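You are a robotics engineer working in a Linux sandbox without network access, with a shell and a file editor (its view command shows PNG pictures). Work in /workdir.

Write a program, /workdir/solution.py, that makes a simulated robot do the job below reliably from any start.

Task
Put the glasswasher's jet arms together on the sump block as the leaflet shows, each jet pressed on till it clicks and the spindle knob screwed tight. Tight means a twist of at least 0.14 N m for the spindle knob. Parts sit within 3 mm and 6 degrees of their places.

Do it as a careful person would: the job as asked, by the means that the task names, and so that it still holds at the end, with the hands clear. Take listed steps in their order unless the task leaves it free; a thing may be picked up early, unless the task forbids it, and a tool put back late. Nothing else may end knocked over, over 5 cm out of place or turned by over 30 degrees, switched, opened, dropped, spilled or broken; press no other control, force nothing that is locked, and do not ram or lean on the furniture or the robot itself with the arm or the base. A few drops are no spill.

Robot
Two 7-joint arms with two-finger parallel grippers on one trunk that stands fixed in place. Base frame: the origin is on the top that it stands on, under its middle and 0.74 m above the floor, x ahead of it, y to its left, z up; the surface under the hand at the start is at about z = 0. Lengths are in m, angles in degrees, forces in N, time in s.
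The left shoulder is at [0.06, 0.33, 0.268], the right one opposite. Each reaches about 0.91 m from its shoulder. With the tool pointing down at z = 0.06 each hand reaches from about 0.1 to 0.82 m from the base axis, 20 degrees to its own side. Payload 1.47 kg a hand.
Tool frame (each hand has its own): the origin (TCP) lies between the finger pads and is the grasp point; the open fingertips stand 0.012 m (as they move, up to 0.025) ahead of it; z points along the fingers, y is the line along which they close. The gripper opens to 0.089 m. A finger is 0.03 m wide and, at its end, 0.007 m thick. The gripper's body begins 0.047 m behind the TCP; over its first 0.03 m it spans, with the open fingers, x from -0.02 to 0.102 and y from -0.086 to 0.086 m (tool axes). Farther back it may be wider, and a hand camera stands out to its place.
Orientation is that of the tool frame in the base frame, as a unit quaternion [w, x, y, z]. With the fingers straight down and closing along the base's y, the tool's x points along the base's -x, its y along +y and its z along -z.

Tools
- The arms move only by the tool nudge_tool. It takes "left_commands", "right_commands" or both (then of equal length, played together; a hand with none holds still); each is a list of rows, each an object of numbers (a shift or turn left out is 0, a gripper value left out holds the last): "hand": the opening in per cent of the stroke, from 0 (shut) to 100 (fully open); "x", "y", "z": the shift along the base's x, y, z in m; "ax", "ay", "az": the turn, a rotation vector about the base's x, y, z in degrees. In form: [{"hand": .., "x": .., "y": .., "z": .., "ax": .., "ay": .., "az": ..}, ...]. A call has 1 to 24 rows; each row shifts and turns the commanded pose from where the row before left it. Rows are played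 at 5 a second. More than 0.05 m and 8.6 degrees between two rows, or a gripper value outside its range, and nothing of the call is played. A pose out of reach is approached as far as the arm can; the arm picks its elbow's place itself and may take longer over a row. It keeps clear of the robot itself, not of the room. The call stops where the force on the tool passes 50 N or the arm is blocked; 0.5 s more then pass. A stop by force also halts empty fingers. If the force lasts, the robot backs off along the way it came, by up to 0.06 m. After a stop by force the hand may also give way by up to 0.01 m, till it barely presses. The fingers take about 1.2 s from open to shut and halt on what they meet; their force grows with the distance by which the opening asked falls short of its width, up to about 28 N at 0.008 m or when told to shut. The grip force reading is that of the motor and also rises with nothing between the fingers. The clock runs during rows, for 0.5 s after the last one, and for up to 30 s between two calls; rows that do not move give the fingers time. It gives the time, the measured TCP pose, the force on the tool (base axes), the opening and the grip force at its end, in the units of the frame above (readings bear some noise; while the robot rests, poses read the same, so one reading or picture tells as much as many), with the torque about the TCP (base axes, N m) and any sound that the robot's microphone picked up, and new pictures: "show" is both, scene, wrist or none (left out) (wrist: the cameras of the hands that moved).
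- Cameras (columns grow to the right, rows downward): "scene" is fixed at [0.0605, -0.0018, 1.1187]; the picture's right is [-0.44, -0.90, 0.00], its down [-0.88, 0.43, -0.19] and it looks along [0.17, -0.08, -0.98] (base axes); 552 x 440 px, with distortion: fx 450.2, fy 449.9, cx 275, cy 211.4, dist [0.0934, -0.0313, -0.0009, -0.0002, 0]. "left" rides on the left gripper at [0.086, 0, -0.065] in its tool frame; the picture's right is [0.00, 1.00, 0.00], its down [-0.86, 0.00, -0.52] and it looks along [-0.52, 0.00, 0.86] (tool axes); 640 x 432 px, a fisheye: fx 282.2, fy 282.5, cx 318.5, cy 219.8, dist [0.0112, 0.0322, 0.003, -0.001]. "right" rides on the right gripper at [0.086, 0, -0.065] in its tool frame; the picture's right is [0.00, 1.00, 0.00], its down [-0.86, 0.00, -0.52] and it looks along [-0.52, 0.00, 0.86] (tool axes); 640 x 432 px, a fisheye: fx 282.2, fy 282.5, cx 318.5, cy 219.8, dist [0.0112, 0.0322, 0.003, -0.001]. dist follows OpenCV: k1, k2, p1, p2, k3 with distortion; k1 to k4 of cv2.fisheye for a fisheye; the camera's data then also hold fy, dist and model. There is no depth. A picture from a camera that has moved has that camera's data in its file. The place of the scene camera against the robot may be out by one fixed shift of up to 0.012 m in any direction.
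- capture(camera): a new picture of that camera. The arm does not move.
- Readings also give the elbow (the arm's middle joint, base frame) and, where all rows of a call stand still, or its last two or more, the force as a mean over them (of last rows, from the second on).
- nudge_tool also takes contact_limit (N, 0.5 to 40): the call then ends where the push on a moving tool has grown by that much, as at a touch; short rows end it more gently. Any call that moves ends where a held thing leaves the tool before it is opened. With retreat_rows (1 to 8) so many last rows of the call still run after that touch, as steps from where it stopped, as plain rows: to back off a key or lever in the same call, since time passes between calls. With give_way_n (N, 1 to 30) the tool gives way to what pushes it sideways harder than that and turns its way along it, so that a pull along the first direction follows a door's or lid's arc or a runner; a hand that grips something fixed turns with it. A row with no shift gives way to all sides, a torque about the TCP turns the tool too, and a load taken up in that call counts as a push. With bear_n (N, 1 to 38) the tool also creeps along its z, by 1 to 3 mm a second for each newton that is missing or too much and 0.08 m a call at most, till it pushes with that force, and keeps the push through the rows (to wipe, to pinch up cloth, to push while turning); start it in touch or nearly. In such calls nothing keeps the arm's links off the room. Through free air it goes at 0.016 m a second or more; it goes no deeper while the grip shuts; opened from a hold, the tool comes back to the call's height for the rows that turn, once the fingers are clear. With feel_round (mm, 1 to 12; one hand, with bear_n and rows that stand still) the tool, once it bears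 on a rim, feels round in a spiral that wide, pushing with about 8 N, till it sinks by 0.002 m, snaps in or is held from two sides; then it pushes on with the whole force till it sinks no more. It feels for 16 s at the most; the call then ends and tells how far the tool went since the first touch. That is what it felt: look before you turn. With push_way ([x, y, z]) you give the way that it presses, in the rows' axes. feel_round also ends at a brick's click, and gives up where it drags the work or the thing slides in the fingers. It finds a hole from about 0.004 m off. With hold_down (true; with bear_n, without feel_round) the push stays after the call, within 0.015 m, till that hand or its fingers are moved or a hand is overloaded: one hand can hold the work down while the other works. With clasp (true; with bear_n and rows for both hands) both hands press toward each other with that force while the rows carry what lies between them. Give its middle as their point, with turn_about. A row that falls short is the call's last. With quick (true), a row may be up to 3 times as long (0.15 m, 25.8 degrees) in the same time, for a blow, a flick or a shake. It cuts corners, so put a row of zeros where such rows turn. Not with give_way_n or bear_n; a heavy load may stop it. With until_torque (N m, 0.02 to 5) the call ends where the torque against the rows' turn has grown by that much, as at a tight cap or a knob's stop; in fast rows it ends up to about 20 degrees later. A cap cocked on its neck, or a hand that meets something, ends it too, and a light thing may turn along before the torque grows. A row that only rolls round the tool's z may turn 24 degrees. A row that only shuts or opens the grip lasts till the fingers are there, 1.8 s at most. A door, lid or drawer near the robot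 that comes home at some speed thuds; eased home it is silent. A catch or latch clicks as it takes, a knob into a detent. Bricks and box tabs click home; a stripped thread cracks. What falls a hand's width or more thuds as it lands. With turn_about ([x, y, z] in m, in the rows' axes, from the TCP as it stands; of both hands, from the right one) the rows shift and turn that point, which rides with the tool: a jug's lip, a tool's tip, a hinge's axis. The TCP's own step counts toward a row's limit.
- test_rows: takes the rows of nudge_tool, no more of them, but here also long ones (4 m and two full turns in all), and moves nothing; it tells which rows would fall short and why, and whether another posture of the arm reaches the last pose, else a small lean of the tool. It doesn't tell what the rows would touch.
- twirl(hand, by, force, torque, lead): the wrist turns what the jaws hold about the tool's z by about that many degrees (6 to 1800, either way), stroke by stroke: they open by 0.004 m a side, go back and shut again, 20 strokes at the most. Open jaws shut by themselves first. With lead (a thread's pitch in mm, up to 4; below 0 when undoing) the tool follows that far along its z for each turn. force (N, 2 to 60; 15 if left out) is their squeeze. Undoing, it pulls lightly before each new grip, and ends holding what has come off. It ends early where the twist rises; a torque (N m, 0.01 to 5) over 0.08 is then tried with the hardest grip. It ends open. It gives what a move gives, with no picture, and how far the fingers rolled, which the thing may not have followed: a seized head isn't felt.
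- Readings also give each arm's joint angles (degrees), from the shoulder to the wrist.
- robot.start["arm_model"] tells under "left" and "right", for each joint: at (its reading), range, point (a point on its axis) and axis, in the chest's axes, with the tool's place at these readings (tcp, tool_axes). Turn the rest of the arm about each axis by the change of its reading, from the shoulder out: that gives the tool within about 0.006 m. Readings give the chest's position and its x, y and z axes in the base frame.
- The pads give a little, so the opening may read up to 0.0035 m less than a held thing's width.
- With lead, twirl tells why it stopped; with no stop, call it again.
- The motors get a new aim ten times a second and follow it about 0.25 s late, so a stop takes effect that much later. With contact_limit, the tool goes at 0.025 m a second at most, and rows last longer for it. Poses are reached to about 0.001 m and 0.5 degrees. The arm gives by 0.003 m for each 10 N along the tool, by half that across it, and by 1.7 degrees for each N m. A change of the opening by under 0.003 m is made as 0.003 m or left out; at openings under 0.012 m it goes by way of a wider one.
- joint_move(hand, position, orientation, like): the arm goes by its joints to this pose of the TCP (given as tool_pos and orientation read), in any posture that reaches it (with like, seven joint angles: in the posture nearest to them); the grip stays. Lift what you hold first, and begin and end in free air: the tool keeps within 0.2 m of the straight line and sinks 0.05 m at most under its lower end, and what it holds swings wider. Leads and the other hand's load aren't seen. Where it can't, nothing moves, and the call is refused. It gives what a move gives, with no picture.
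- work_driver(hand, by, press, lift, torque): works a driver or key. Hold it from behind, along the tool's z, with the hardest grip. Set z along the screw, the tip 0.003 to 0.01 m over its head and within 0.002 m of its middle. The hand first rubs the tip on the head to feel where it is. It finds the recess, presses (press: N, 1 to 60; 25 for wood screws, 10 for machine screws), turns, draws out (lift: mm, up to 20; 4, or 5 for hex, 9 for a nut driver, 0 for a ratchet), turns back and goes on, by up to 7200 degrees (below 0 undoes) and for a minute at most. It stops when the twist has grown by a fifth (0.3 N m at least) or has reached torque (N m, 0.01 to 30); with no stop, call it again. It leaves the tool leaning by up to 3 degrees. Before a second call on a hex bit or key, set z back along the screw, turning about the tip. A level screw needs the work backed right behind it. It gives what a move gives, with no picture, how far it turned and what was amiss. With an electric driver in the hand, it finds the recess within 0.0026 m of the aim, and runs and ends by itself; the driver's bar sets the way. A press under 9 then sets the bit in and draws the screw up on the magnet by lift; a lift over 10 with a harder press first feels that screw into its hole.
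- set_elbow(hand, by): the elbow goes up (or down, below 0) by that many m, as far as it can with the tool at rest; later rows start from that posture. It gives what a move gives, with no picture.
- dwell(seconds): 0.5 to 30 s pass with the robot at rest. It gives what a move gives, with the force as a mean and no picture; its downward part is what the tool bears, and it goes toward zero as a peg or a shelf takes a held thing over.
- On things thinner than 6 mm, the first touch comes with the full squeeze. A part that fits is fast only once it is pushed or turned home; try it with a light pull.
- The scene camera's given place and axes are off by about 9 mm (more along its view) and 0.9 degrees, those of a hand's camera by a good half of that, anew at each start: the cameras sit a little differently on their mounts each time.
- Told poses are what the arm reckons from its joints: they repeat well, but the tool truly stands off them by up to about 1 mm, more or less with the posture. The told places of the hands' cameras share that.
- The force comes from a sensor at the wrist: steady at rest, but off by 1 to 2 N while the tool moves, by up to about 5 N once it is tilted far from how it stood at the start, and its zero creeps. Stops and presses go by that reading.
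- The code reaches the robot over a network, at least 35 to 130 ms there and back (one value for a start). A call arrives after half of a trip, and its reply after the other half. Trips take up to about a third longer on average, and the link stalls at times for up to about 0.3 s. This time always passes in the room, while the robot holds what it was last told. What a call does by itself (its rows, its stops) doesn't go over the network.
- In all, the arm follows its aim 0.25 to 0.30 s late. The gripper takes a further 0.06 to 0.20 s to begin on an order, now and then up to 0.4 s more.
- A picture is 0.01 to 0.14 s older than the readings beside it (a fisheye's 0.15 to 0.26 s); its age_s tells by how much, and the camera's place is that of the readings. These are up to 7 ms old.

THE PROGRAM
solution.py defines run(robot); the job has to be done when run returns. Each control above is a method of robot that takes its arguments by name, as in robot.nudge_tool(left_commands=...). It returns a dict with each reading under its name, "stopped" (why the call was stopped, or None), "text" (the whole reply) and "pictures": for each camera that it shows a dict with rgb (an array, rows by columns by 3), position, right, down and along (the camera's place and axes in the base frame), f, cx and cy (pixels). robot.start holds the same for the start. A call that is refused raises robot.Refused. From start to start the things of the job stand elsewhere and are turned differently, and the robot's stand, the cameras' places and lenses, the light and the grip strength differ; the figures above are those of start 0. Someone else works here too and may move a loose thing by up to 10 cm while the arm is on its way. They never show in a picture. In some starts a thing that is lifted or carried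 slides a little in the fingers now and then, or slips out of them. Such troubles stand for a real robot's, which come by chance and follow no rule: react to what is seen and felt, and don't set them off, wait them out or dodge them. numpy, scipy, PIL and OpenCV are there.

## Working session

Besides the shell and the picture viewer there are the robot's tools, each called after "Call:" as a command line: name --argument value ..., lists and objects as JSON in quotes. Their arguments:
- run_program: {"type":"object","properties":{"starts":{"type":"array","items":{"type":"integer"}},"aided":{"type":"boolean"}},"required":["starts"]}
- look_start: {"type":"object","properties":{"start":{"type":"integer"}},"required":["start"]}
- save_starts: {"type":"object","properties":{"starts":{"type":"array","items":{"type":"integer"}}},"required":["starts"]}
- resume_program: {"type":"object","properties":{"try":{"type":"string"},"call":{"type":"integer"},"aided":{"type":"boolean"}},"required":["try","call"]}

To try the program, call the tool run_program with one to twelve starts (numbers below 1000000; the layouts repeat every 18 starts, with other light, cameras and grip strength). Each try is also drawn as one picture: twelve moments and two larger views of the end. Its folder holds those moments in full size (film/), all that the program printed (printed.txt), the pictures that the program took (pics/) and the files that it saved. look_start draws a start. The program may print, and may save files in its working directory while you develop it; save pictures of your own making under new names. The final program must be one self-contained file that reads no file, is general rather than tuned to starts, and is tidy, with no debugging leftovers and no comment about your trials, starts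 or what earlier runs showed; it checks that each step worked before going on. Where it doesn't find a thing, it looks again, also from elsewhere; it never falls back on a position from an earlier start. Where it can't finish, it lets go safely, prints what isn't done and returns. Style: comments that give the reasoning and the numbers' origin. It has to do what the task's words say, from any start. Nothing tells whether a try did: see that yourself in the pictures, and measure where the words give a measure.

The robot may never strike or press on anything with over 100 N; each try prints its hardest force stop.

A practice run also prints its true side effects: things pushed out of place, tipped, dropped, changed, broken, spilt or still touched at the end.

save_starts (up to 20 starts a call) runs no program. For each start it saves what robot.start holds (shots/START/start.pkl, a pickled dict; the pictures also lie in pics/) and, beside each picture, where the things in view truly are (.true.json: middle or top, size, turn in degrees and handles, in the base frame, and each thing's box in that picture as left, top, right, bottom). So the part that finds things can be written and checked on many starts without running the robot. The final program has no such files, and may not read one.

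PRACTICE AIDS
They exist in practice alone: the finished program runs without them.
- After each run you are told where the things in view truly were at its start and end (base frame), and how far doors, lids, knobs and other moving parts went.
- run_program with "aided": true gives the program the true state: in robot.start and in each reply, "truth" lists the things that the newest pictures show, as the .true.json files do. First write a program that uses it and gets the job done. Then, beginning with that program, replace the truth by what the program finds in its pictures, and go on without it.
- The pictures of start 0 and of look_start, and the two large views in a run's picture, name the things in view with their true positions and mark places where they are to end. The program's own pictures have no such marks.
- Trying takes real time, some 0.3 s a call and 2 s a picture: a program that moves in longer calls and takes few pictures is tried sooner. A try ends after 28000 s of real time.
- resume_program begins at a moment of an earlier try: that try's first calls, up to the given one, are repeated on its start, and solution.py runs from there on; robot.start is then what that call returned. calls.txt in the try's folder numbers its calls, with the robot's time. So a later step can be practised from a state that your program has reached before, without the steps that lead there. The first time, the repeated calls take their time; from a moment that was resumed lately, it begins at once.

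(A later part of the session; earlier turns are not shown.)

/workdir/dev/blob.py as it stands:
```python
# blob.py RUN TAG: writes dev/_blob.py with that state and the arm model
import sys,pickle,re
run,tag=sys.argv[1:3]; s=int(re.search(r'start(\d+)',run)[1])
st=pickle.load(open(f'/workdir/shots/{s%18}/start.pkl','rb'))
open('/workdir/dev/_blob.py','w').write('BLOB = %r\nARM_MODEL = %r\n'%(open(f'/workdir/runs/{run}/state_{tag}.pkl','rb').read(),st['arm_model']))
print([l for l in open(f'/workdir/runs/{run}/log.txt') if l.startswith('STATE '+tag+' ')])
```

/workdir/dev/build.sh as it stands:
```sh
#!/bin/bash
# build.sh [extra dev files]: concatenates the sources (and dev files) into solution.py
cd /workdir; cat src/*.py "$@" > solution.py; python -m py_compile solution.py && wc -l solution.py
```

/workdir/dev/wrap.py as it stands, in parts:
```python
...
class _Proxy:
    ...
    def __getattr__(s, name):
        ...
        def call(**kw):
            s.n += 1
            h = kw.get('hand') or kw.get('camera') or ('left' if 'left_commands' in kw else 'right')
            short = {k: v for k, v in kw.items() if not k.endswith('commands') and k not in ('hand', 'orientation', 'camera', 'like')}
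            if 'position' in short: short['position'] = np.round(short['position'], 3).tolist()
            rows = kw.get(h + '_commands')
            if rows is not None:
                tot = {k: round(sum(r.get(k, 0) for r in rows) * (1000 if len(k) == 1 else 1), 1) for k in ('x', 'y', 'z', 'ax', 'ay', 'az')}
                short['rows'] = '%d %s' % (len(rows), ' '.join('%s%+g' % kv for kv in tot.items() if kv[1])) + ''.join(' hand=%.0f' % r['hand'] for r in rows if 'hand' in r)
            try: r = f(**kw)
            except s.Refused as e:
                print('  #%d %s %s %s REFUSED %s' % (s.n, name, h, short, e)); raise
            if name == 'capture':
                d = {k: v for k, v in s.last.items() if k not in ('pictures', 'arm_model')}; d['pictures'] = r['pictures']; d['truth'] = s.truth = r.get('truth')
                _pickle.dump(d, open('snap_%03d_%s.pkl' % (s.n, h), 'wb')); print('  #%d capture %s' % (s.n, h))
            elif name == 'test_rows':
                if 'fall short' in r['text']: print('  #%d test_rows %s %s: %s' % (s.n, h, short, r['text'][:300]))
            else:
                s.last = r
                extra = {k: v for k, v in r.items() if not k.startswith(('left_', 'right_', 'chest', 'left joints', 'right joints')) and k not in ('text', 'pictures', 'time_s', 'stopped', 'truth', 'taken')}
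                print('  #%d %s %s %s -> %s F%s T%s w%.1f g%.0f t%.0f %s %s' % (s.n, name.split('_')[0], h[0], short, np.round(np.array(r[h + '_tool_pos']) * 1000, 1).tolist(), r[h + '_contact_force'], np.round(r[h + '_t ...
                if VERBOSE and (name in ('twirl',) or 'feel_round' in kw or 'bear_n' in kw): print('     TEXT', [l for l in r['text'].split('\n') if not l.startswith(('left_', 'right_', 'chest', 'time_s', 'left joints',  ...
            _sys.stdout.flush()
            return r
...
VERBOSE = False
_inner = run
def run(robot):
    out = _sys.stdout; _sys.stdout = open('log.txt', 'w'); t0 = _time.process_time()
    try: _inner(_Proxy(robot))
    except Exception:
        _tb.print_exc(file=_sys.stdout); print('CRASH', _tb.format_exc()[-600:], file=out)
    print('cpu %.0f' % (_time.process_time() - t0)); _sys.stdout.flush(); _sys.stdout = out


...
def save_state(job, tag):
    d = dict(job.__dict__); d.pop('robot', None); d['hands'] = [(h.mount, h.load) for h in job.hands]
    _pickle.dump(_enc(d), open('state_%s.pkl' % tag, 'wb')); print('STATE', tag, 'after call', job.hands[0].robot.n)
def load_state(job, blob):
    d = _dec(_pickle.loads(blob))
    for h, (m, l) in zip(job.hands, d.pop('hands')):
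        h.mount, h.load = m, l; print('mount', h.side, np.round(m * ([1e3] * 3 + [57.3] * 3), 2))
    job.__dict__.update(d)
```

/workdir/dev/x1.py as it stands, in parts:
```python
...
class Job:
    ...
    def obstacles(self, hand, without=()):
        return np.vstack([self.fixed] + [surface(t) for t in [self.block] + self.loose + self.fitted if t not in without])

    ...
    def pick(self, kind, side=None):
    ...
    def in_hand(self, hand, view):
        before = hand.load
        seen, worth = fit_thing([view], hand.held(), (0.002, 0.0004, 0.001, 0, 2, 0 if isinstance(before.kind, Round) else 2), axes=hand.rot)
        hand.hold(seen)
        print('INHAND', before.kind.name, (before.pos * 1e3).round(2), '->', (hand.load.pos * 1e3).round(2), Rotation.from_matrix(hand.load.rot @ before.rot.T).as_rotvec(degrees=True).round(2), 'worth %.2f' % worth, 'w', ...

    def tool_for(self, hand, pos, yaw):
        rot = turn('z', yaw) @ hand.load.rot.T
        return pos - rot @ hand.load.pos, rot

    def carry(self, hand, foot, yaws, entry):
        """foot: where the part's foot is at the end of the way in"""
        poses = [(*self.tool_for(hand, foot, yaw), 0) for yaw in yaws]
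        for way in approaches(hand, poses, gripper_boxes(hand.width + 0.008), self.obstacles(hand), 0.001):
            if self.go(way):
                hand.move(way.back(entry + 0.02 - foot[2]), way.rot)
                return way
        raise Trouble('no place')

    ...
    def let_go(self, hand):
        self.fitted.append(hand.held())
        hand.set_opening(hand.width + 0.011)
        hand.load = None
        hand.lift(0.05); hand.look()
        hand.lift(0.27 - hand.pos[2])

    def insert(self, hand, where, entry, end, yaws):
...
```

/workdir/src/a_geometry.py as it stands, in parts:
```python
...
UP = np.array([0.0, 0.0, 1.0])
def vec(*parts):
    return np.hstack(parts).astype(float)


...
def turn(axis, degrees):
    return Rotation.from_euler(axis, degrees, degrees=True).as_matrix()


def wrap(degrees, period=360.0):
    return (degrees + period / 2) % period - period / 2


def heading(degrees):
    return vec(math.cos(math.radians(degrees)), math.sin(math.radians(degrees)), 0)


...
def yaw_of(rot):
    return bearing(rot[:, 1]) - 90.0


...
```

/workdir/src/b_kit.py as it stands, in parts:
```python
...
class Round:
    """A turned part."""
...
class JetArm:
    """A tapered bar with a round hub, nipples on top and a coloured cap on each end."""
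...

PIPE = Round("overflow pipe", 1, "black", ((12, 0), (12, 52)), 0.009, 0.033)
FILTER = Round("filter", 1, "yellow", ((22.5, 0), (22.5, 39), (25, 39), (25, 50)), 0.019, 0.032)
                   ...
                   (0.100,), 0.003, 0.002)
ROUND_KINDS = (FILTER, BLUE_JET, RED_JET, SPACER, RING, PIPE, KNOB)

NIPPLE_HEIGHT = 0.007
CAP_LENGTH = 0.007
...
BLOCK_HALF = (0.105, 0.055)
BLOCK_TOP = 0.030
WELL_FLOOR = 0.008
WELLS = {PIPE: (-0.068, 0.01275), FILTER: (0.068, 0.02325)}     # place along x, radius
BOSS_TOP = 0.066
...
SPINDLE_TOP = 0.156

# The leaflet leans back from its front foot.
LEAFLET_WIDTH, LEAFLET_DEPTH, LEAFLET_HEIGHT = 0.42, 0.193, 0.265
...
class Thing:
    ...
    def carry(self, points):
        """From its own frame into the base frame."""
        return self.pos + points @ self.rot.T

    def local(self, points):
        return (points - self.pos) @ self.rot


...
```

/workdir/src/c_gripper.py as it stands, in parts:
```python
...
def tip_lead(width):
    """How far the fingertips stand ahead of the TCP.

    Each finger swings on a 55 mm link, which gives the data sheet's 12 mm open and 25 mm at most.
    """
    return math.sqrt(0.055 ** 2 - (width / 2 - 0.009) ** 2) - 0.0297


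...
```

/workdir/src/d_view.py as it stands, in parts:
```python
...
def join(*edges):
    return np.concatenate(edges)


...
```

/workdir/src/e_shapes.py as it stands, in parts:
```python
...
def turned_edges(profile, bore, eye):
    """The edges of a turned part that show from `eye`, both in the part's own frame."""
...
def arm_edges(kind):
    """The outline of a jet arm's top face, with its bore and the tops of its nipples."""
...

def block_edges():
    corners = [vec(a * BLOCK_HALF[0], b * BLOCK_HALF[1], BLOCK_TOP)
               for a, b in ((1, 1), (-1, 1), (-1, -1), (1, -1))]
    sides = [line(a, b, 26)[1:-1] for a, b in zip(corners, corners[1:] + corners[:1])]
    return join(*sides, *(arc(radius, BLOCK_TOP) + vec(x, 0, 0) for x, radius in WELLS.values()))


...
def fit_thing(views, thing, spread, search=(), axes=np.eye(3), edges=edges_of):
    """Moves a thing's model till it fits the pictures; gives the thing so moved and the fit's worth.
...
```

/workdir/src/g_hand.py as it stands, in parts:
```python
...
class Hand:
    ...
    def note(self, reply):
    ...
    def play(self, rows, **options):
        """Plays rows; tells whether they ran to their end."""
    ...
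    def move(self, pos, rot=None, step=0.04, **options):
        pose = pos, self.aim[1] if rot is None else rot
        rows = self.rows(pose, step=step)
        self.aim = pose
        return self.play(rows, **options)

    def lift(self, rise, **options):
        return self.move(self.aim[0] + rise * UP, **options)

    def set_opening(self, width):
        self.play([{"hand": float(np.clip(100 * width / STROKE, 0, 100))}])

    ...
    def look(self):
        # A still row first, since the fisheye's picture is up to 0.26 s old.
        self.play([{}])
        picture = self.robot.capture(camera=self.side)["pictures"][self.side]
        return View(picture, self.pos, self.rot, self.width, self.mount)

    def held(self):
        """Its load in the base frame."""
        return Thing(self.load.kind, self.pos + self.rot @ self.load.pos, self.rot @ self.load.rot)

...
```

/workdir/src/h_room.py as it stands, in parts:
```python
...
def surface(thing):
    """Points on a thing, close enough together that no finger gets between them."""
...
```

```bash
cd /workdir; python - <<'E'
s=open('src/b_kit.py').read()
a=s.index('PIPE = Round('); b=s.index('ROUND_KINDS')
s=s[:a]+'''PIPE = Round("overflow pipe", 1, "black", ((11.9, 0.7), (11.9, 51.7)), 0.0088, 0.033)
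FILTER = Round("filter", 1, "yellow", ((22.4, 0.7), (22.4, 38), (24.8, 38), (24.8, 49.5)), 0.0195, 0.032)
RING = Round("slip ring", 2, "white", ((17, 0.3), (17, 8.6)), 0.0065, 0.001)
SPACER = Round("spacer", 1, "green", ((12.9, 0.3), (12.9, 21.5)), 0.0064, 0.004)
KNOB = Round("spindle knob", 1, "black", ((14.6, 0.4), (14.6, 15)), 0.0042, 0.002)
BLUE_JET = Round("blue jet", 6, "blue", ((8.85, 0.4), (8.85, 11.6), (4, 17.1)), 0.0014, 0.002)
RED_JET = Round("red jet", 2, "red", ((7.75, 0.3), (7.75, 10.5), (4, 17.1)), 0.0014, 0.002)
WASH_ARM = JetArm("wash arm", 1, "blue", 0.0219, 0.0198, 0.134, (0.0175, 0.0131),
                  (0.048, 0.084, 0.120), 0.0039, 0.003)
RINSE_ARM = JetArm("rinse arm", 1, "red", 0.0159, 0.0138, 0.113, (0.0116, 0.0081),
                   (0.100,), 0.0029, 0.002)
'''+s[b:]
s=s.replace('NIPPLE_HEIGHT = 0.007','NIPPLE_HEIGHT = 0.0061').replace('BLOCK_TOP = 0.030','BLOCK_TOP = 0.031').replace('(-0.068, 0.01275), FILTER: (0.068, 0.02325)','(-0.068, 0.0127), FILTER: (0.068, 0.0235)')
s=s.replace('# The leaflet leans','SPINDLE_PROFILE = ((21.4, 31), (19.1, 66), (6, 66), (6, 140), (3.6, 140), (3.6, 156))\n\n# The leaflet leans')
open('src/b_kit.py','w').write(s)
s=open('src/e_shapes.py').read()
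s=s.replace('''def block_edges():''','''def nipple_edges(arm, x, view):
    """One nipple and the stretch of the arm's outline next to it."""
    kind, at = arm.kind, vec(x, 0, 0)
    profile = [(1000 * kind.nipple_radius, 1000 * z) for z in (kind.height, kind.height + NIPPLE_HEIGHT)]
    outline = arm_edges(kind)
    outline = outline[(np.abs(outline[:, 0, 0] - x) < 0.025) & (outline[:, 0, 2] < kind.height + 0.001)]
    return join(outline, turned_edges(profile, 0, arm.local(view.pos) - at) + at)


def block_edges():''')
open('src/e_shapes.py','w').write(s)
s=open('dev/wrap.py').read()
s=s.replace("'left joints', 'right joints'))\n","'left joints', 'right joints', 'stopped'))\n").replace("'left joints', 'right joints')) and","'left joints', 'right joints', 'stopped')) and")
s=s.replace("def run(robot):\n    out =","def run(robot):\n    np.set_printoptions(suppress=True, linewidth=200)\n    out =")
open('dev/wrap.py','w').write(s)
s=open('dev/x1.py').read()
s=s.replace("(0.002, 0.0004, 0.001, 0, 2, 0 if","(0.002, 0.0004, 0, 0, 0.5, 0 if")
open('dev/x1.py','w').write(s)
E
cat > dev/x2.py <<'E'
def jet(job, kind, arm_i, x, mode, offsets=()):
    hand = job.pick(kind)
    arm = job.fitted[arm_i]
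    seat = lambda: job.fitted[arm_i].carry(vec(x, 0, arm.kind.height))
    yaws = [arm.yaw + a + (hand.held().yaw - yaw_of(hand.rot)) for a in (0, 180)]
    job.carry(hand, seat(), yaws, seat()[2] + 0.007)
    view = hand.look(); job.in_hand(hand, view)
    new, worth = fit_thing([view], arm, (0.001, 0.001, 0, 0, 0, 3), ((5, 8, 0.5),), axes=arm.rot)
    print('ARM', ((new.pos - arm.pos) * 1e3).round(2), new.pos.round(4), round(new.yaw, 2), 'worth %.2f' % worth)
    job.fitted[arm_i] = new
    yaw = hand.held().yaw
    hand.move(*job.tool_for(hand, seat() + UP * 0.022, yaw)); view = hand.look(); job.in_hand(hand, view)
    view.held = np.array(surface(hand.load)[:, :3].min(0)), np.array(surface(hand.load)[:, :3].max(0))
    arm = new
    new, worth = fit_thing([view], arm, (0.001, 0.001, 0, 0, 0, 0), axes=arm.rot, edges=lambda t, v: nipple_edges(t, x, v))
    print('NIPPLE', ((new.pos - arm.pos) * 1e3).round(2), new.pos.round(4), 'worth %.2f' % worth)
    job.fitted[arm_i] = new
    for off in list(offsets) + [0]:
        o = new.rot[:, 0] * off / 1000
        hand.move(*job.tool_for(hand, seat() + o + UP * 0.010, yaw))
        hand.move(*job.tool_for(hand, seat() + o - UP * 0.008, yaw), contact_limit=3)
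        print('OFF', off, 'FOOT', (new.local(hand.held().pos) * 1e3 - vec(x, 0, arm.kind.height) * 1e3).round(2), hand.force)
        hand.aim = hand.pos, hand.rot
        if off: hand.lift(0.006)
    hand.look()
    if mode == 'steps':
        for i in range(22):
            if not hand.lift(-0.001): break
            if 'click' in hand.reply['text'] or hand.force[2] > 42: break
    else:
        hand.play([{}] * 10, **mode)
    print('FOOT', ((hand.held().pos - seat()) * 1e3).round(2)); job.in_hand(hand, hand.look())
    job.let_go(hand)

def run(robot):
    global VERBOSE; VERBOSE = True
    robot.start.setdefault('arm_model', ARM_MODEL)
    job = Job(robot); load_state(job, BLOB)
    job.fitted[2].pos[2] = 0.066; job.fitted[3].pos[2] = 0.075; job.fitted[3].rot = turn('z', job.fitted[3].yaw)
    jet(job, BLUE_JET, 3, -0.048, 'steps', (-2.4, -1.6, -0.8, 2.4, 1.6, 0.8))
    jet(job, BLUE_JET, 3, 0.120, 'steps')
    save_state(job, 'j2')
E
cat > dev/lg.sh <<'E'
#!/bin/bash
# lg.sh RUN [from-pattern] : compact log
cut -c1-${W:-210} /workdir/runs/$1/log.txt | sed -n "/${2:-.}/,\$p" | grep -v "rows': '1 '}" | grep -v ' capture ' | sed "s/nudge //; s/{'rows': //; s/'contact_limit'/cl/; s/'rows': //; s/'position': //; s/, / /g; s/'//g; s/}//g"
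E
chmod +x dev/lg.sh; python dev/blob.py 007_start0 wash; dev/build.sh dev/_blob.py dev/x1.py dev/x2.py dev/wrap.py
```

```text
['STATE wash after call 157\n']
1223 solution.py
```

Call:
resume_program --try "007_start0" --call 157

```text
start 0: the program ran to its end; ended at 338 s after 126 calls; force stops 0; side effects: none; picture: runs/010_start0/film.png
truly, at the start (base frame, m): filter middle [0.221, -0.498, 0.025], turned -133.0 degrees; overflow pipe middle [0.207, -0.087, 0.026], turned 68.0 degrees; slip ring middle [0.463, 0.136, 0.005], turned -168.0 degrees; slip ring middle [0.152, -0.084, 0.005], turned -115.0 degrees; wash arm middle [0.399, 0.279, 0.014], turned -90.0 degrees; spacer middle [0.434, -0.355, 0.011], turned 149.0 degrees; rinse arm middle [0.302, 0.332, 0.011], turned -96.0 degrees; blue jet middle [0.442, -0.17, 0.009], turned 25.0 degrees; blue jet middle [0.378, 0.032, 0.009], turned 113.0 degrees; blue jet middle [0.294, 0.139, 0.009], turned 133.0 degrees; blue jet middle [0.229, 0.207, 0.009], turned 94.0 degrees; blue jet middle [0.064, -0.085, 0.009], turned -17.0 degrees; blue jet middle [0.587, 0.217, 0.009], turned 114.0 degrees; red jet middle [0.419, -0.102, 0.009], turned 79.0 degrees; red jet middle [0.224, -0.387, 0.009], turned -75.0 degrees; spindle knob middle [0.154, -0.204, 0.008], turned 27.0 degrees
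truly, at the end (base frame, m): filter middle [0.325, -0.235, 0.033], turned -21.0 degrees; slip ring middle [0.152, -0.084, 0.005], turned -115.0 degrees; wash arm middle [0.325, -0.167, 0.089], turned -88.0 degrees; spacer middle [0.434, -0.355, 0.011], turned 149.0 degrees; rinse arm middle [0.302, 0.332, 0.011], turned -96.0 degrees; blue jet middle [0.442, -0.17, 0.009], turned 25.0 degrees; blue jet middle [0.32, -0.047, 0.104], turned 96.0 degrees; blue jet middle [0.294, 0.139, 0.009], turned 133.0 degrees; blue jet middle [0.229, 0.207, 0.009], turned 94.0 degrees; blue jet middle [0.064, -0.085, 0.009], turned -17.0 degrees; blue jet middle [0.326, -0.215, 0.104], turned 26.0 degrees; red jet middle [0.419, -0.102, 0.009], turned 79.0 degrees; red jet middle [0.224, -0.387, 0.009], turned -75.0 degrees; spindle knob middle [0.154, -0.204, 0.008], turned 27.0 degrees; sump block middle [0.324, -0.166, 0.078], turned -90.0 degrees; jet arm leaflet middle [0.597, -0.175, 0.133], turned -94.0 degrees
```

```bash
cd /workdir; dev/lg.sh 010_start0 PICK
```

```text
PICK blue jet moved [1.5 1.4 0. ] worth 0.97 [0.5872 0.2176 0.    ] room 0.05
  #7 l 2 x+1.5 y+1.4 z-47.9 -> [587.2 217.9 47.5] F[-0.1 0.0 0.6] T[0.0 -0.02 -0.01] w29.6 g0 t229  
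  #8 l {cl: 5 1 z-20.1 -> [587.3 217.8 27.2] F[0.0 0.3 0.6] T[-0.04 0.01 -0.01] w29.6 g0 t231  
  #9 l 1  hand=0 -> [587.2 217.8 27.0] F[0.0 0.3 0.5] T[-0.04 0.01 -0.01] w17.7 g28 t232  
  #10 l 2 z+50 -> [586.4 217.8 76.6] F[0.0 0.0 0.2] T[0.0 0.0 -0.01] w17.7 g28 t233  
INHAND blue jet [-0.04  0.   27.  ] -> [-0.23  0.01 27.  ] [-0.   -2.01 -0.  ] worth 0.89 w 0.0177
  #13 l 5 x-1.5 y-1.4 z+192.7 -> [584.8 216.0 269.7] F[-0.2 0.0 -0.1] T[0.0 -0.02 -0.01] w17.7 g27 t235  
  #14 joint l {[0.324 -0.206 0.29] -> [325.7 -205.6 289.9] F[-0.3 0.4 0.1] T[-0.05 -0.04 0.0] w17.7 g28 t238  
  #16 l 4 x+0.3 y-5.6 z-141.1 -> [326.3 -210.9 149.3] F[-0.6 0.4 0.4] T[-0.05 -0.09 0.0] w17.7 g28 t240  
INHAND blue jet [-0.23  0.01 27.  ] -> [-0.12 -0.06 27.  ] [-0.    0.15  0.  ] worth 0.73 w 0.0177
ARM [ 0.57 -0.61  0.  ] [ 0.3258 -0.1665  0.075 ] 90.45 worth 0.62
  #19 l 1 x+1.5 y-1.6 z-5 ax+0.2 az+0.2 -> [325.6 -213.4 143.4] F[-0.1 0.2 0.4] T[-0.02 -0.02 -0.01] w17.7 g28 t242  
INHAND blue jet [-0.12 -0.06 27.  ] -> [ 0.03 -0.   27.  ] [-0.   0.7  0. ] worth 0.79 w 0.0177
NIPPLE [-0.08  0.02  0.  ] [ 0.3257 -0.1665  0.075 ] worth 0.80
  #22 l 1 y-2.6 z-12 ax+0.7 -> [325.7 -216.3 131.8] F[-0.3 0.2 0.5] T[-0.03 -0.04 -0.01] w17.7 g28 t244  
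  #23 l {cl: 3 1 z-18 -> [326.1 -216.7 128.8] F[-0.2 0.3 1.0] T[-0.01 -0.03 -0.01] w17.7 g28 t245 row 1: TOUCH 
OFF -2.4 FOOT [-3.   -0.11  7.01] [-0.2  0.3  1. ]
  #24 l 1 z+6 -> [325.8 -216.1 134.7] F[0.0 0.0 0.3] T[0.0 0.0 -0.01] w17.7 g28 t246  
  #25 l 1 x-0.1 y+1.3 z-3 ax+0.2 -> [325.7 -215.2 131.7] F[-0.3 -0.1 0.3] T[0.0 -0.05 -0.01] w17.7 g28 t247  
  #26 l {cl: 3 1 z-18 -> [326.4 -215.2 126.4] F[0.2 1.1 1.3] T[-0.06 0.02 -0.01] w17.7 g28 t248 row 1: TOUCH 
OFF -1.6 FOOT [-1.31 -0.38  4.61] [0.2 1.1 1.3]
  #27 l 1 z+6 -> [326.2 -215.1 132.5] F[0.0 0.2 -0.1] T[-0.03 0.0 -0.01] w17.7 g28 t249  
  #28 l 1 x-0.4 y+0.6 z-0.6 ax-0.2 -> [325.2 -214.8 132.6] F[-0.1 0.3 0.1] T[-0.04 -0.01 -0.01] w17.7 g28 t250  
  #29 l {cl: 3 1 z-18 -> [325.1 -214.3 126.4] F[0.2 0.1 0.4] T[0.0 0.03 -0.01] w17.7 g28 t251 row 1: TOUCH 
OFF -0.8 FOOT [-0.4   0.91  4.61] [0.2 0.1 0.4]
  #30 l 1 z+6 -> [325.7 -214.5 132.4] F[-0.1 0.2 0.2] T[-0.02 -0.02 -0.01] w17.7 g28 t252  
  #31 l 1 x+0.9 y+2.9 z-0.6 ax-0.2 -> [326.3 -211.2 131.6] F[-0.2 0.2 0.2] T[-0.02 -0.03 -0.01] w17.7 g28 t253  
  #32 l {cl: 3 1 z-18 -> [326.4 -211.9 126.9] F[0.2 -0.7 1.8] T[-0.01 -0.02 0.0] w17.7 g28 t254 row 1: TOUCH 
OFF 2.4 FOOT [ 1.88 -0.44  5.11] [ 0.2 -0.7  1.8]
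  #33 l 1 z+6 -> [326.3 -211.9 132.1] F[-0.1 0.2 0.2] T[-0.01 -0.01 -0.01] w17.7 g28 t255  
  #34 l 1 x-0.4 y-0.3 z-1.1 ax+0.1 -> [326.4 -211.6 131.2] F[0.1 0.1 0.0] T[-0.01 0.02 -0.01] w17.7 g28 t256  
  #35 l {cl: 3 1 z-18 -> [325.9 -212.6 125.3] F[-0.5 -0.8 -1.9] T[-0.1 -0.01 0.01] w17.7 g28 t257 row 1: TOUCH {heard: snap
OFF 1.6 FOOT [0.99 0.1  3.52] [-0.5 -0.8 -1.9]
  #36 l 1 z+6 -> [325.1 -212.0 126.3] F[1.6 -6.8 -11.0] T[-0.18 -0.01 -0.04] w17.7 g28 t258  
  #37 l 1 x+0.1 y-0.4 z+0.5 ax+0.5 -> [324.8 -212.2 126.4] F[1.2 -5.4 -10.3] T[-0.13 -0.03 -0.03] w17.7 g28 t258  
  #38 l {cl: 3 1 z-18 -> [327.1 -213.0 121.9] F[-0.8 -0.9 -0.8] T[-0.15 -0.02 0.02] w17.7 g28 t260 row 1: TOUCH 
OFF 0.8 FOOT [ 0.89 -1.18  0.11] [-0.8 -0.9 -0.8]
  #39 l 1 z+6 -> [325.3 -212.0 125.9] F[0.6 -3.9 -3.9] T[-0.18 -0.03 -0.03] w17.7 g28 t261  
  #40 l 1 x-1.1 y-0.8 z+3.9 ax-0.2 ay+0.1 az-0.2 -> [324.8 -212.1 126.1] F[1.7 -3.5 -8.4] T[-0.19 -0.05 -0.04] w17.7 g28 t262  
  #41 l {cl: 3 1 z-18 -> [325.2 -213.6 121.1] F[-0.6 -0.4 -0.7] T[-0.11 0.02 0.01] w17.7 g28 t263 row 1: TOUCH 
OFF 0 FOOT [ 0.34  0.77 -0.69] [-0.6 -0.4 -0.7]
  #44 l 1 z-1 -> [325.2 -213.2 121.4] F[-0.1 -0.2 1.9] T[-0.01 0.01 0.0] w17.7 g28 t266  
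  #45 l 1 z-1 -> [325.3 -213.2 121.3] F[-0.4 -0.9 3.4] T[0.0 0.05 0.01] w17.7 g28 t266  
  #46 l 1 z-1 -> [325.1 -213.9 120.6] F[-0.3 -0.2 4.3] T[0.08 0.05 0.01] w17.7 g28 t267  
  #47 l 1 z-1 -> [324.9 -213.8 120.7] F[0.3 -1.6 4.7] T[0.03 0.01 -0.02] w17.7 g29 t268  
  #48 l 1 z-1 -> [324.9 -214.3 119.9] F[0.0 -1.6 5.6] T[0.08 0.0 0.0] w17.7 g28 t269  
  #49 l 1 z-1 -> [324.8 -214.3 119.8] F[-0.3 -2.4 6.9] T[0.07 0.02 0.01] w17.7 g28 t270  
  #50 l 1 z-1 -> [324.8 -214.3 119.7] F[-0.6 -1.3 8.3] T[0.04 0.04 0.02] w17.7 g28 t271  
  #51 l 1 z-1 -> [324.8 -214.3 119.7] F[-0.6 -1.7 8.0] T[0.08 0.04 0.02] w17.7 g28 t271  
  #52 l 1 z-1 -> [324.9 -214.4 119.6] F[-0.9 -0.8 9.9] T[0.09 0.05 0.02] w17.7 g28 t272  
  #53 l 1 z-1 -> [325.2 -214.4 119.5] F[-1.1 0.1 11.4] T[0.1 0.09 0.02] w17.7 g28 t273  
  #54 l 1 z-1 -> [325.7 -214.3 119.4] F[-1.7 1.1 13.1] T[0.1 0.09 0.02] w17.7 g28 t274  
  #55 l 1 z-1 -> [326.1 -214.4 119.3] F[-2.1 3.9 15.0] T[0.14 0.1 0.02] w17.7 g28 t275  
  #56 l 1 z-1 -> [326.2 -214.5 119.1] F[-1.5 3.8 16.1] T[0.11 0.07 0.02] w17.7 g28 t276  
  #57 l 1 z-1 -> [326.4 -214.5 119.1] F[-1.7 4.7 17.9] T[0.12 0.09 0.02] w17.7 g28 t276  
  #58 l 1 z-1 -> [326.9 -214.7 119.2] F[-2.2 5.4 19.3] T[0.16 0.06 0.02] w17.7 g28 t277  
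  #59 l 1 z-1 -> [327.1 -214.6 119.2] F[-1.4 5.4 20.5] T[0.12 0.06 0.02] w17.7 g28 t278  
  #60 l 1 z-1 -> [327.4 -214.7 119.0] F[-1.8 6.2 21.8] T[0.14 0.06 0.02] w17.7 g28 t279  
  #61 l 1 z-1 -> [327.4 -214.8 118.6] F[-2.3 7.1 23.3] T[0.13 0.07 0.04] w17.7 g28 t280  
  #62 l 1 z-1 -> [327.7 -214.9 118.6] F[-2.9 8.0 25.1] T[0.2 0.1 0.06] w17.7 g28 t280  
  #63 l 1 z-1 -> [327.8 -214.8 118.5] F[-2.1 7.4 25.9] T[0.24 0.12 0.05] w17.7 g28 t281  
  #64 l 1 z-1 -> [327.8 -214.8 118.5] F[-2.1 7.4 26.3] T[0.23 0.09 0.07] w17.7 g28 t282  
  #65 l 1 z-1 -> [327.9 -214.9 118.5] F[-2.3 8.2 27.5] T[0.26 0.13 0.07] w17.7 g28 t283  
FOOT [ 2.16 -1.19 -3.29]
INHAND blue jet [ 0.03 -0.   27.  ] -> [-2.03 -0.08 27.  ] [ 0.   -6.86  0.  ] worth 0.58 w 0.0177
  #68 l 1  hand=32 -> [328.3 -214.4 119.6] F[0.1 0.3 1.2] T[0.02 -0.04 -0.02] w28.4 g0 t286  
  #69 l 2 z+50 -> [325.5 -212.6 149.8] F[-0.2 0.2 0.2] T[-0.02 -0.03 -0.01] w28.7 g0 t288  
  #72 l 4 z+120.4 -> [324.8 -213.1 270.6] F[-0.2 0.3 0.5] T[-0.04 -0.03 -0.01] w28.7 g0 t290  
  #73 joint l {[0.379 0.033 0.29] -> [378.8 33.3 290.4] F[0.0 0.1 0.0] T[-0.01 0.0 -0.01] w28.7 g0 t292  
  #75 l 1  hand=33 -> [379.0 32.3 290.3] F[0.1 0.3 0.2] T[-0.03 0.01 -0.01] w28.7 g0 t293  
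  #76 l 5 z-194.7 -> [379.3 32.5 95.9] F[0.1 0.2 0.6] T[-0.03 0.01 -0.01] w28.7 g0 t295  
PICK blue jet moved [ 0.2 -0.5  0. ] worth 0.71 [0.379  0.0324 0.    ] room 0.012996689586225263
  #79 l 2 x+0.2 y-0.5 z-47.9 -> [379.0 32.2 47.9] F[-0.4 -0.1 0.2] T[0.01 -0.05 -0.01] w28.7 g0 t297  
  #80 l {cl: 5 1 z-20.1 -> [378.5 32.4 27.4] F[0.1 0.1 0.3] T[-0.01 0.02 -0.01] w28.7 g0 t298  
  #81 l 1  hand=0 -> [378.5 32.4 27.5] F[0.1 0.1 0.5] T[-0.01 0.02 -0.01] w18.0 g28 t299  
  #82 l 2 z+50 -> [378.8 33.0 77.5] F[-0.2 -0.1 0.6] T[0.02 -0.03 -0.01] w18.0 g28 t300  
INHAND blue jet [ 0.19  0.   27.5 ] -> [ 0.06 -0.06 27.5 ] [ 0.   -0.86  0.  ] worth 0.84 w 0.018
  #85 l 5 x-0.2 y+0.5 z+192.7 -> [378.6 33.5 269.6] F[-0.4 0.2 0.2] T[-0.02 -0.06 -0.02] w18.0 g28 t303  
  #86 joint l {[0.325 -0.044 0.29] -> [324.6 -42.7 290.1] F[-0.2 0.1 0.1] T[-0.01 -0.03 -0.01] w18.0 g28 t305  
  #88 l 4 y-2 z-140.7 -> [325.6 -45.1 149.0] F[0.0 0.0 0.5] T[0.0 0.0 -0.01] w18.0 g28 t306  
INHAND blue jet [ 0.06 -0.06 27.5 ] -> [-0.06 -0.06 27.5 ] [ 0.   -0.92 -0.  ] worth 0.81 w 0.018
ARM [-0.5  0.7  0. ] [ 0.3252 -0.1658  0.075 ] 92.54 worth 0.84
  #91 l 1 x-4.9 y+0.5 z-5 ax-0.9 az+0.2 -> [320.3 -45.2 144.7] F[-0.2 0.3 0.2] T[-0.04 -0.03 -0.01] w18.0 g28 t309  
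INHAND blue jet [-0.06 -0.06 27.5 ] -> [ 0.04 -0.03 27.5 ] [-0.    0.42  0.  ] worth 0.81 w 0.018
NIPPLE [-0.2   0.13  0.  ] [ 0.325  -0.1657  0.075 ] worth 0.75
  #94 l 1 x-0.2 z-12 ax+0.4 -> [319.3 -44.9 132.2] F[-0.2 0.3 0.2] T[-0.03 -0.03 -0.01] w18.0 g28 t311  
  #95 l {cl: 3 1 z-18 -> [320.1 -45.1 117.4] F[-0.4 1.1 1.6] T[-0.03 -0.06 -0.01] w18.0 g28 t312 row 1: TOUCH 
OFF 0 FOOT [ 0.01 -0.5  -4.89] [-0.4  1.1  1.6]
  #98 l 1 z-1 -> [320.2 -45.1 117.3] F[-0.4 1.1 2.6] T[-0.04 -0.06 -0.01] w18.0 g27 t314  
  #99 l 1 z-1 -> [320.4 -45.1 117.0] F[-0.6 1.6 4.4] T[-0.03 -0.07 -0.01] w18.0 g28 t315  
  #100 l 1 z-1 -> [320.6 -45.1 116.6] F[-0.4 1.6 5.9] T[-0.04 -0.06 -0.01] w18.0 g27 t316  
  #101 l 1 z-1 -> [321.0 -45.1 116.5] F[-0.9 2.6 6.6] T[-0.03 -0.05 -0.01] w18.0 g28 t317  
  #102 l 1 z-1 -> [321.1 -45.1 116.3] F[-0.5 2.5 8.0] T[-0.04 -0.03 -0.01] w18.0 g28 t317  
  #103 l 1 z-1 -> [320.9 -45.4 116.1] F[-0.8 4.9 10.3] T[0.04 -0.04 -0.01] w18.0 g28 t318  
  #104 l 1 z-1 -> [321.2 -45.4 115.9] F[-0.9 5.7 12.3] T[0.08 -0.03 -0.01] w18.0 g28 t319  
  #105 l 1 z-1 -> [321.7 -45.0 115.5] F[-1.2 6.7 14.0] T[0.06 -0.02 -0.02] w18.0 g28 t320  
  #106 l 1 z-1 -> [321.8 -44.9 115.5] F[-0.8 5.7 14.1] T[0.06 -0.05 -0.01] w18.0 g28 t321  
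  #107 l 1 z-1 -> [321.9 -44.9 115.3] F[-0.8 6.2 15.4] T[0.1 -0.03 -0.01] w18.0 g28 t322  
  #108 l 1 z-1 -> [322.7 -45.0 115.4] F[-1.0 6.9 17.3] T[0.11 -0.06 -0.01] w18.0 g27 t322  
  #109 l 1 z-1 -> [322.2 -44.8 114.1] F[-0.9 6.6 17.5] T[0.08 -0.07 0.0] w18.0 g28 t323  {heard: snap
  #110 l 1 z-1 -> [322.6 -44.9 113.9] F[-1.2 9.5 19.8] T[0.15 -0.04 -0.04] w18.0 g28 t324  
  #111 l 1 z-1 -> [322.7 -44.9 113.7] F[-1.3 9.5 21.0] T[0.15 -0.1 -0.03] w18.0 g28 t325  
  #112 l 1 z-1 -> [322.9 -45.1 113.3] F[-1.1 9.4 22.1] T[0.19 -0.05 -0.03] w18.0 g28 t326  
  #113 l 1 z-1 -> [323.0 -45.3 112.8] F[-1.1 9.4 21.9] T[0.18 -0.05 -0.04] w18.0 g28 t326  
  #114 l 1 z-1 -> [323.4 -45.3 112.6] F[-1.0 8.3 22.5] T[0.18 -0.01 -0.04] w18.0 g28 t327  
  #115 l 1 z-1 -> [324.0 -45.4 112.0] F[-1.6 10.4 24.2] T[0.19 0.01 -0.09] w18.0 g28 t328  
  #116 l 1 z-1 -> [323.9 -45.4 111.8] F[-1.3 11.0 26.4] T[0.22 0.03 -0.09] w18.0 g28 t329  
  #117 l 1 z-1 -> [323.9 -45.4 111.8] F[-1.4 11.1 26.4] T[0.2 0.01 -0.09] w18.0 g28 t330  
  #118 l 1 z-1 -> [324.1 -45.4 111.6] F[-1.8 12.1 28.4] T[0.18 0.02 -0.11] w18.0 g28 t331  
  #119 l 1 z-1 -> [324.4 -45.4 111.5] F[-1.9 13.1 30.5] T[0.18 0.09 -0.14] w18.0 g28 t332  
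FOOT [  4.99  -0.46 -10.79]
INHAND blue jet [ 0.04 -0.03 27.5 ] -> [-0.32  0.64 27.5 ] [ 0.   -0.01  0.  ] worth 0.26 w 0.018
  #122 l 1  hand=33 -> [324.6 -45.4 114.0] F[-0.5 0.3 1.0] T[0.0 -0.05 -0.01] w29.3 g0 t335  
  #123 l 2 z+50 -> [319.4 -45.4 145.0] F[-0.3 0.1 0.3] T[0.0 -0.04 -0.01] w29.3 g0 t336  
  #126 l 4 z+125.2 -> [319.4 -44.7 270.9] F[0.0 0.0 0.5] T[0.01 0.0 -0.02] w29.3 g0 t338  
STATE j2 after call 126
cpu 1
```

```bash
cd /workdir; tail -2 runs/010_start0/calls.txt; python - <<'E'
s=open('dev/x2.py').read()
s=s[:s.index('def run(robot)')]
s=s.replace('''    else:
        hand.play([{}] * 10, **mode)
''','''    elif mode == 'top':
        hand.set_opening(hand.width + 0.011); hand.lift(0.03); hand.look(); hand.set_opening(0)
        top = seat() + UP * (kind.height + tip_lead(0))
        hand.move(top + UP * 0.008); hand.move(top - UP * 0.012, contact_limit=4)
        hand.play([{}] * 10, bear_n=30); hand.look(); hand.aim = hand.pos, hand.rot; hand.lift(0.03); hand.set_opening(0.03)
    elif mode == 'limit':
        hand.lift(-0.025, contact_limit=30)
    else:
        hand.play([{}] * 10, **mode)
''')
s=s.replace("if 'click' in hand.reply['text']","if 'snap' in hand.reply['text']")
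s+='''
def run(robot):
    global VERBOSE; VERBOSE = True
    robot.start.setdefault('arm_model', ARM_MODEL)
    job = Job(robot); load_state(job, BLOB)
    jet(job, BLUE_JET, 3, -0.120, dict(bear_n=30, feel_round=2))
    jet(job, BLUE_JET, 3, 0.084, dict(bear_n=30, give_way_n=2))
    jet(job, BLUE_JET, 3, -0.084, 'top')
    jet(job, BLUE_JET, 3, 0.048, 'limit')
    save_state(job, 'j6')
    for kind, end in ((SPACER, 0.094), (RINSE_ARM, 0.116)):
        hand = job.pick(kind)
        job.insert(hand, lambda: job.block.pos, SPINDLE_TOP, end, range(0, 360, 10) if kind is SPACER else (job.block.yaw + 90, job.block.yaw + 270))
        job.let_go(hand)
    save_state(job, 'rinse')
'''
open('dev/x2.py','w').write(s)
s=open('dev/x1.py').read()
s=s.replace("self.obstacles(hand), 0.001)","self.obstacles(hand, [t for t in self.fitted if isinstance(t.kind, JetArm)]), 0.001)")
open('dev/x1.py','w').write(s)
E
python dev/blob.py 010_start0 j2; dev/build.sh dev/_blob.py dev/x1.py dev/x2.py dev/wrap.py
```

```text
282 336.8 s capture
283 338.2 s nudge_tool
['STATE j2 after call 126\n']
1237 solution.py
```

Call:
resume_program --try "010_start0" --call 283

```text
start 0: the program ran to its end; ended at 558 s after 205 calls; force stops 0; side effects: none; picture: runs/011_start0/film.png
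truly, at the start (base frame, m): filter middle [0.221, -0.498, 0.025], turned -133.0 degrees; overflow pipe middle [0.207, -0.087, 0.026], turned 68.0 degrees; slip ring middle [0.463, 0.136, 0.005], turned -168.0 degrees; slip ring middle [0.152, -0.084, 0.005], turned -115.0 degrees; wash arm middle [0.399, 0.279, 0.014], turned -90.0 degrees; spacer middle [0.434, -0.355, 0.011], turned 149.0 degrees; rinse arm middle [0.302, 0.332, 0.011], turned -96.0 degrees; blue jet middle [0.442, -0.17, 0.009], turned 25.0 degrees; blue jet middle [0.378, 0.032, 0.009], turned 113.0 degrees; blue jet middle [0.294, 0.139, 0.009], turned 133.0 degrees; blue jet middle [0.229, 0.207, 0.009], turned 94.0 degrees; blue jet middle [0.064, -0.085, 0.009], turned -17.0 degrees; blue jet middle [0.587, 0.217, 0.009], turned 114.0 degrees; red jet middle [0.419, -0.102, 0.009], turned 79.0 degrees; red jet middle [0.224, -0.387, 0.009], turned -75.0 degrees; spindle knob middle [0.154, -0.204, 0.008], turned 27.0 degrees
truly, at the end (base frame, m): filter middle [0.325, -0.235, 0.033], turned -21.0 degrees; overflow pipe middle [0.324, -0.098, 0.034], turned 61.0 degrees; slip ring middle [0.152, -0.084, 0.005], turned -115.0 degrees; wash arm middle [0.324, -0.167, 0.089], turned -84.0 degrees; spacer middle [0.325, -0.167, 0.106], turned -127.0 degrees; rinse arm middle [0.324, -0.167, 0.128], turned 180.0 degrees; blue jet middle [0.336, -0.286, 0.104], turned 100.0 degrees; blue jet middle [0.312, -0.047, 0.104], turned 100.0 degrees; blue jet middle [0.316, -0.083, 0.105], turned 86.0 degrees; blue jet middle [0.319, -0.119, 0.104], turned 116.0 degrees; blue jet middle [0.333, -0.25, 0.104], turned 123.0 degrees; blue jet middle [0.329, -0.214, 0.104], turned 30.0 degrees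; red jet middle [0.419, -0.102, 0.009], turned 79.0 degrees; red jet middle [0.224, -0.387, 0.009], turned -75.0 degrees; spindle knob middle [0.154, -0.204, 0.008], turned 27.0 degrees; sump block middle [0.324, -0.166, 0.078], turned -90.0 degrees
```

```bash
cd /workdir; W=260 dev/lg.sh 011_start0 PICK | grep -E "PICK|OFF|FOOT|NIPPLE|ARM|BLOCK|bear|cl:|TEXT|heard|STATE|Error|Trouble" | grep -v "cl: 5 1 z-20"
```

```text
PICK blue jet moved [-0.8 -0.6  0. ] worth 0.95 [ 0.4418 -0.1704  0.    ] room 0.013055731934546158
ARM [ 0.11 -0.7   0.  ] [ 0.3251 -0.1664  0.075 ] 91.85 worth 0.82
NIPPLE [-0.15  0.02  0.  ] [ 0.3249 -0.1663  0.075 ] worth 0.70
  #24 r {cl: 3 1 z-18 -> [329.5 -286.5 122.0] F[-0.1 0.0 -0.2] T[-0.01 -0.01 0.01] w18.0 g28 t365 row 1: TOUCH 
OFF 0 FOOT [ 0.03 -0.8  -0.7 ] [-0.1  0.  -0.2]
  #27 r {bear_n: 30 feel_round: 2 10  -> [337.5 -287.3 113.5] F[-0.7 0.2 4.3] T[-0.03 0.07 0.05] w17.7 g27 t372 row 10: it sank and bears again or is held from two sides {the right tool went since the first touch: [0.0073 -0.00
     TEXT [the right tool went since the first touch: [0.0073 -0.0004 -0.003] heard: snap stopped in row 10 (right hand): it sank and bears again or is held from two sides; the commanded pose is now the measured one]
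FOOT [ 8.98 -0.14 -9.19]
PICK blue jet moved [ 0.4 -1.5  0. ] worth 0.86 [0.2952 0.1387 0.    ] room 0.039362330971078587
ARM [0.91 0.43 0.  ] [ 0.3258 -0.1659  0.075 ] 94.24 worth 0.54
NIPPLE [-0.06  0.23  0.  ] [ 0.3258 -0.1657  0.075 ] worth 0.74
  #58 l {cl: 3 1 z-18 -> [319.9 -81.0 119.8] F[-0.1 0.2 1.5] T[0.01 -0.04 0.0] w18.0 g28 t402 row 1: TOUCH 
OFF 0 FOOT [ 0.27 -0.53 -2.59] [-0.1  0.2  1.5]
  #61 l {bear_n: 30 give_way_n: 2 10  -> [322.6 -81.6 115.0] F[-0.8 2.1 28.5] T[-0.07 0.09 -0.04] w17.7 g28 t405  
     TEXT []
FOOT [ 3.21 -0.92 -7.37]
PICK blue jet moved [-2.3 -2.6  0. ] worth 0.85 [ 0.0649 -0.0852  0.    ] room 0.01241939839916803
ARM [-1.03  0.    0.  ] [ 0.3248 -0.1657  0.075 ] 93.41 worth 0.57
NIPPLE [-0.32 -0.05  0.  ] [ 0.3244 -0.1657  0.075 ] worth 0.76
  #92 r {cl: 3 1 z-18 -> [329.1 -249.8 120.9] F[0.0 -0.2 0.4] T[-0.06 0.02 0.01] w17.7 g28 t440 row 1: TOUCH 
OFF 0 FOOT [-0.29  0.4  -0.81] [ 0.  -0.2  0.4]
  #101 r {cl: 4 1 z-20 -> [330.1 -248.7 133.3] F[0.2 -0.9 1.6] T[-0.02 0.01 0.01] w0.0 g22 t447 row 1: TOUCH 
  #102 r {bear_n: 30 10  -> [337.5 -248.2 130.4] F[0.2 -6.0 28.9] T[-0.24 0.03 0.04] w0.0 g22 t450  {heard: snap
     TEXT [heard: snap]
FOOT [-0.06  0.46 22.19]
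PICK blue jet moved [-0.1 -1.4  0. ] worth 0.83 [0.2298 0.2073 0.    ] room 0.02087692421337085
ARM [ 0.41 -0.37  0.  ] [ 0.3248 -0.1661  0.075 ] 96.6 worth 0.45
NIPPLE [-0.61  0.79  0.  ] [ 0.3242 -0.1653  0.075 ] worth 0.71
  #136 r {cl: 3 1 z-18 -> [319.3 -117.5 122.3] F[0.6 -0.5 0.8] T[0.0 0.08 0.01] w17.7 g28 t482 row 1: TOUCH 
OFF 0 FOOT [-0.01 -0.53 -0.1 ] [ 0.6 -0.5  0.8]
  #139 r {cl: 30 1 z-25 -> [320.3 -116.8 118.9] F[0.6 -1.2 2.2] T[0.04 0.05 0.03] w17.7 g28 t485 row 1: TOUCH {heard: snap
FOOT [ 1.67  0.91 -3.5 ]
STATE j6 after call 146
PICK spacer moved [-0.3  0.2  0. ] worth 0.78 [ 0.4338 -0.3554  0.    ] room 0.01570332913403748
  #154 r {cl: 5 1 z-22.5 -> [433.5 -355.4 28.8] F[0.1 0.1 -0.4] T[-0.03 0.02 0.01] w37.7 g0 t499  
BLOCK moved [1.35 0.45 0.  ] 0.38 worth 0.42
  #168 r {cl: 5 2 z-67 -> [327.6 -165.8 184.4] F[0.1 0.0 -0.6] T[-0.01 0.03 0.02] w26.1 g27 t511 row 1: TOUCH 
FOOT [ 0.3277 -0.1655  0.1556] wanted [ 0.3279 -0.1659  0.    ] 0.094
  #169 r {bear_n: 10 feel_round: 3 3  -> [326.8 -166.4 169.6] F[0.0 -0.2 -0.3] T[0.02 0.01 0.01] w26.1 g28 t514 row 3: it sank and bears again or is held from two sides {the right tool went since the first touch: [-0.0007 -0.00
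     TEXT [the right tool went since the first touch: [-0.0007 -0.0008 -0.0146] stopped in row 3 (right hand): it sank and bears again or is held from two sides; the commanded pose is now the measured one]
FOOT [ 0.3271 -0.166   0.1408]
  #170 r {cl: 5 2 z-46.8 -> [327.0 -166.2 169.6] F[-0.1 -0.3 -0.1] T[0.02 0.03 0.01] w26.1 g28 t515 row 1: TOUCH 
FOOT [ 0.3273 -0.1658  0.1408]
PICK rinse arm moved [-1.1 -0.   0. ] worth 0.76 [0.3023 0.3325 0.    ] room 0.05
  #184 l {cl: 5 1 z-16.8 -> [302.6 332.4 26.5] F[-0.1 -0.4 0.4] T[0.08 -0.01 -0.01] w44.1 g0 t530  
BLOCK moved [0.17 0.23 0.  ] -0.09 worth 0.42
  #198 l {cl: 5 2 z-45 -> [328.2 -166.2 167.5] F[-0.5 0.5 0.5] T[0.01 -0.01 -0.01] w31.9 g28 t545 row 2: TOUCH 
FOOT [ 0.328  -0.1658  0.1407] wanted [ 0.3281 -0.1656  0.    ] 0.116
  #199 l {bear_n: 10 feel_round: 3 3  -> [325.3 -166.4 143.3] F[0.1 -0.3 0.9] T[0.08 -0.02 -0.01] w31.9 g28 t553 row 3: it sank and bears again or is held from two sides {the left tool went since the first touch: [-0.0031 0.0 
     TEXT [the left tool went since the first touch: [-0.0031 0.0 -0.0244] stopped in row 3 (left hand): it sank and bears again or is held from two sides; the commanded pose is now the measured one]
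FOOT [ 0.3254 -0.1661  0.1165]
  #200 l {cl: 5 1 z-0.5 -> [325.3 -166.5 143.3] F[0.0 0.2 0.9] T[0.06 0.0 -0.01] w31.9 g28 t554  
FOOT [ 0.3254 -0.1662  0.1165]
STATE rinse after call 205
```

```bash
cd /workdir; tail -1 runs/011_start0/calls.txt; python - <<'E'
s=open('dev/x2.py').read()
s=s[:s.index('def run(robot)')]
s+='''
def spindle_edges(thing, view):
    return turned_edges(((6, 132), (6, 140), (3.6, 140), (3.6, 156)), 0, thing.local(view.pos))

def run(robot):
    global VERBOSE; VERBOSE = True
    robot.start.setdefault('arm_model', ARM_MODEL)
    job = Job(robot); load_state(job, BLOB)
    job.fitted[11].pos[:] = (.325, -.1665, 0.117); job.fitted[11].rot = turn('z', job.fitted[11].yaw); job.fitted[10].pos[2] = 0.095
    job.block.pos[:2] = (.325, -.1665)
    jet(job, RED_JET, 11, 0.1, 'limit')
    jet(job, RED_JET, 11, -0.1, 'limit')
    save_state(job, 'red')
    for kind in (RING, KNOB):
        hand = job.pick(kind)
        way = job.carry(hand, vec(job.block.pos[:2], 0.14), range(0, 360, 10), SPINDLE_TOP)
        hand.move(hand.aim[0] + 0.02 * heading(yaw_of(way.rot)))
        view = hand.look(); job.in_hand(hand, view)
        b, worth = fit_thing([view], job.block, (0.002, 0.002, 0, 0, 0, 0), ((0, .004, .001), (1, .004, .001)), edges=spindle_edges)
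        print('BLOCK', b.pos.round(4), worth); job.block = b
        yaw = hand.held().yaw
        hand.move(*job.tool_for(hand, vec(b.pos[:2], SPINDLE_TOP + 0.005), yaw))
        hand.move(*job.tool_for(hand, vec(b.pos[:2], 0.128), yaw), contact_limit=4)
        print('FOOT', hand.held().pos.round(4))
        if kind is RING:
            if hand.held().pos[2] > 0.135:
                hand.play([{}] * 3, bear_n=10, feel_round=3); print('FOOT', hand.held().pos.round(4))
            job.let_go(hand); save_state(job, 'ring2')
        else:
            hand.look(); save_state(job, 'knob')
            for i in range(3):
                hand.note(robot.twirl(hand=hand.side, by=1080, force=20, torque=0.25, lead=1.25)); hand.aim = hand.pos, hand.rot; hand.look()
            job.let_go(hand)
'''
open('dev/x2.py','w').write(s)
E
python dev/blob.py 011_start0 rinse; dev/build.sh dev/_blob.py dev/x1.py dev/x2.py dev/wrap.py
```

```text
488 557.8 s nudge_tool
['STATE rinse after call 205\n']
1256 solution.py
```

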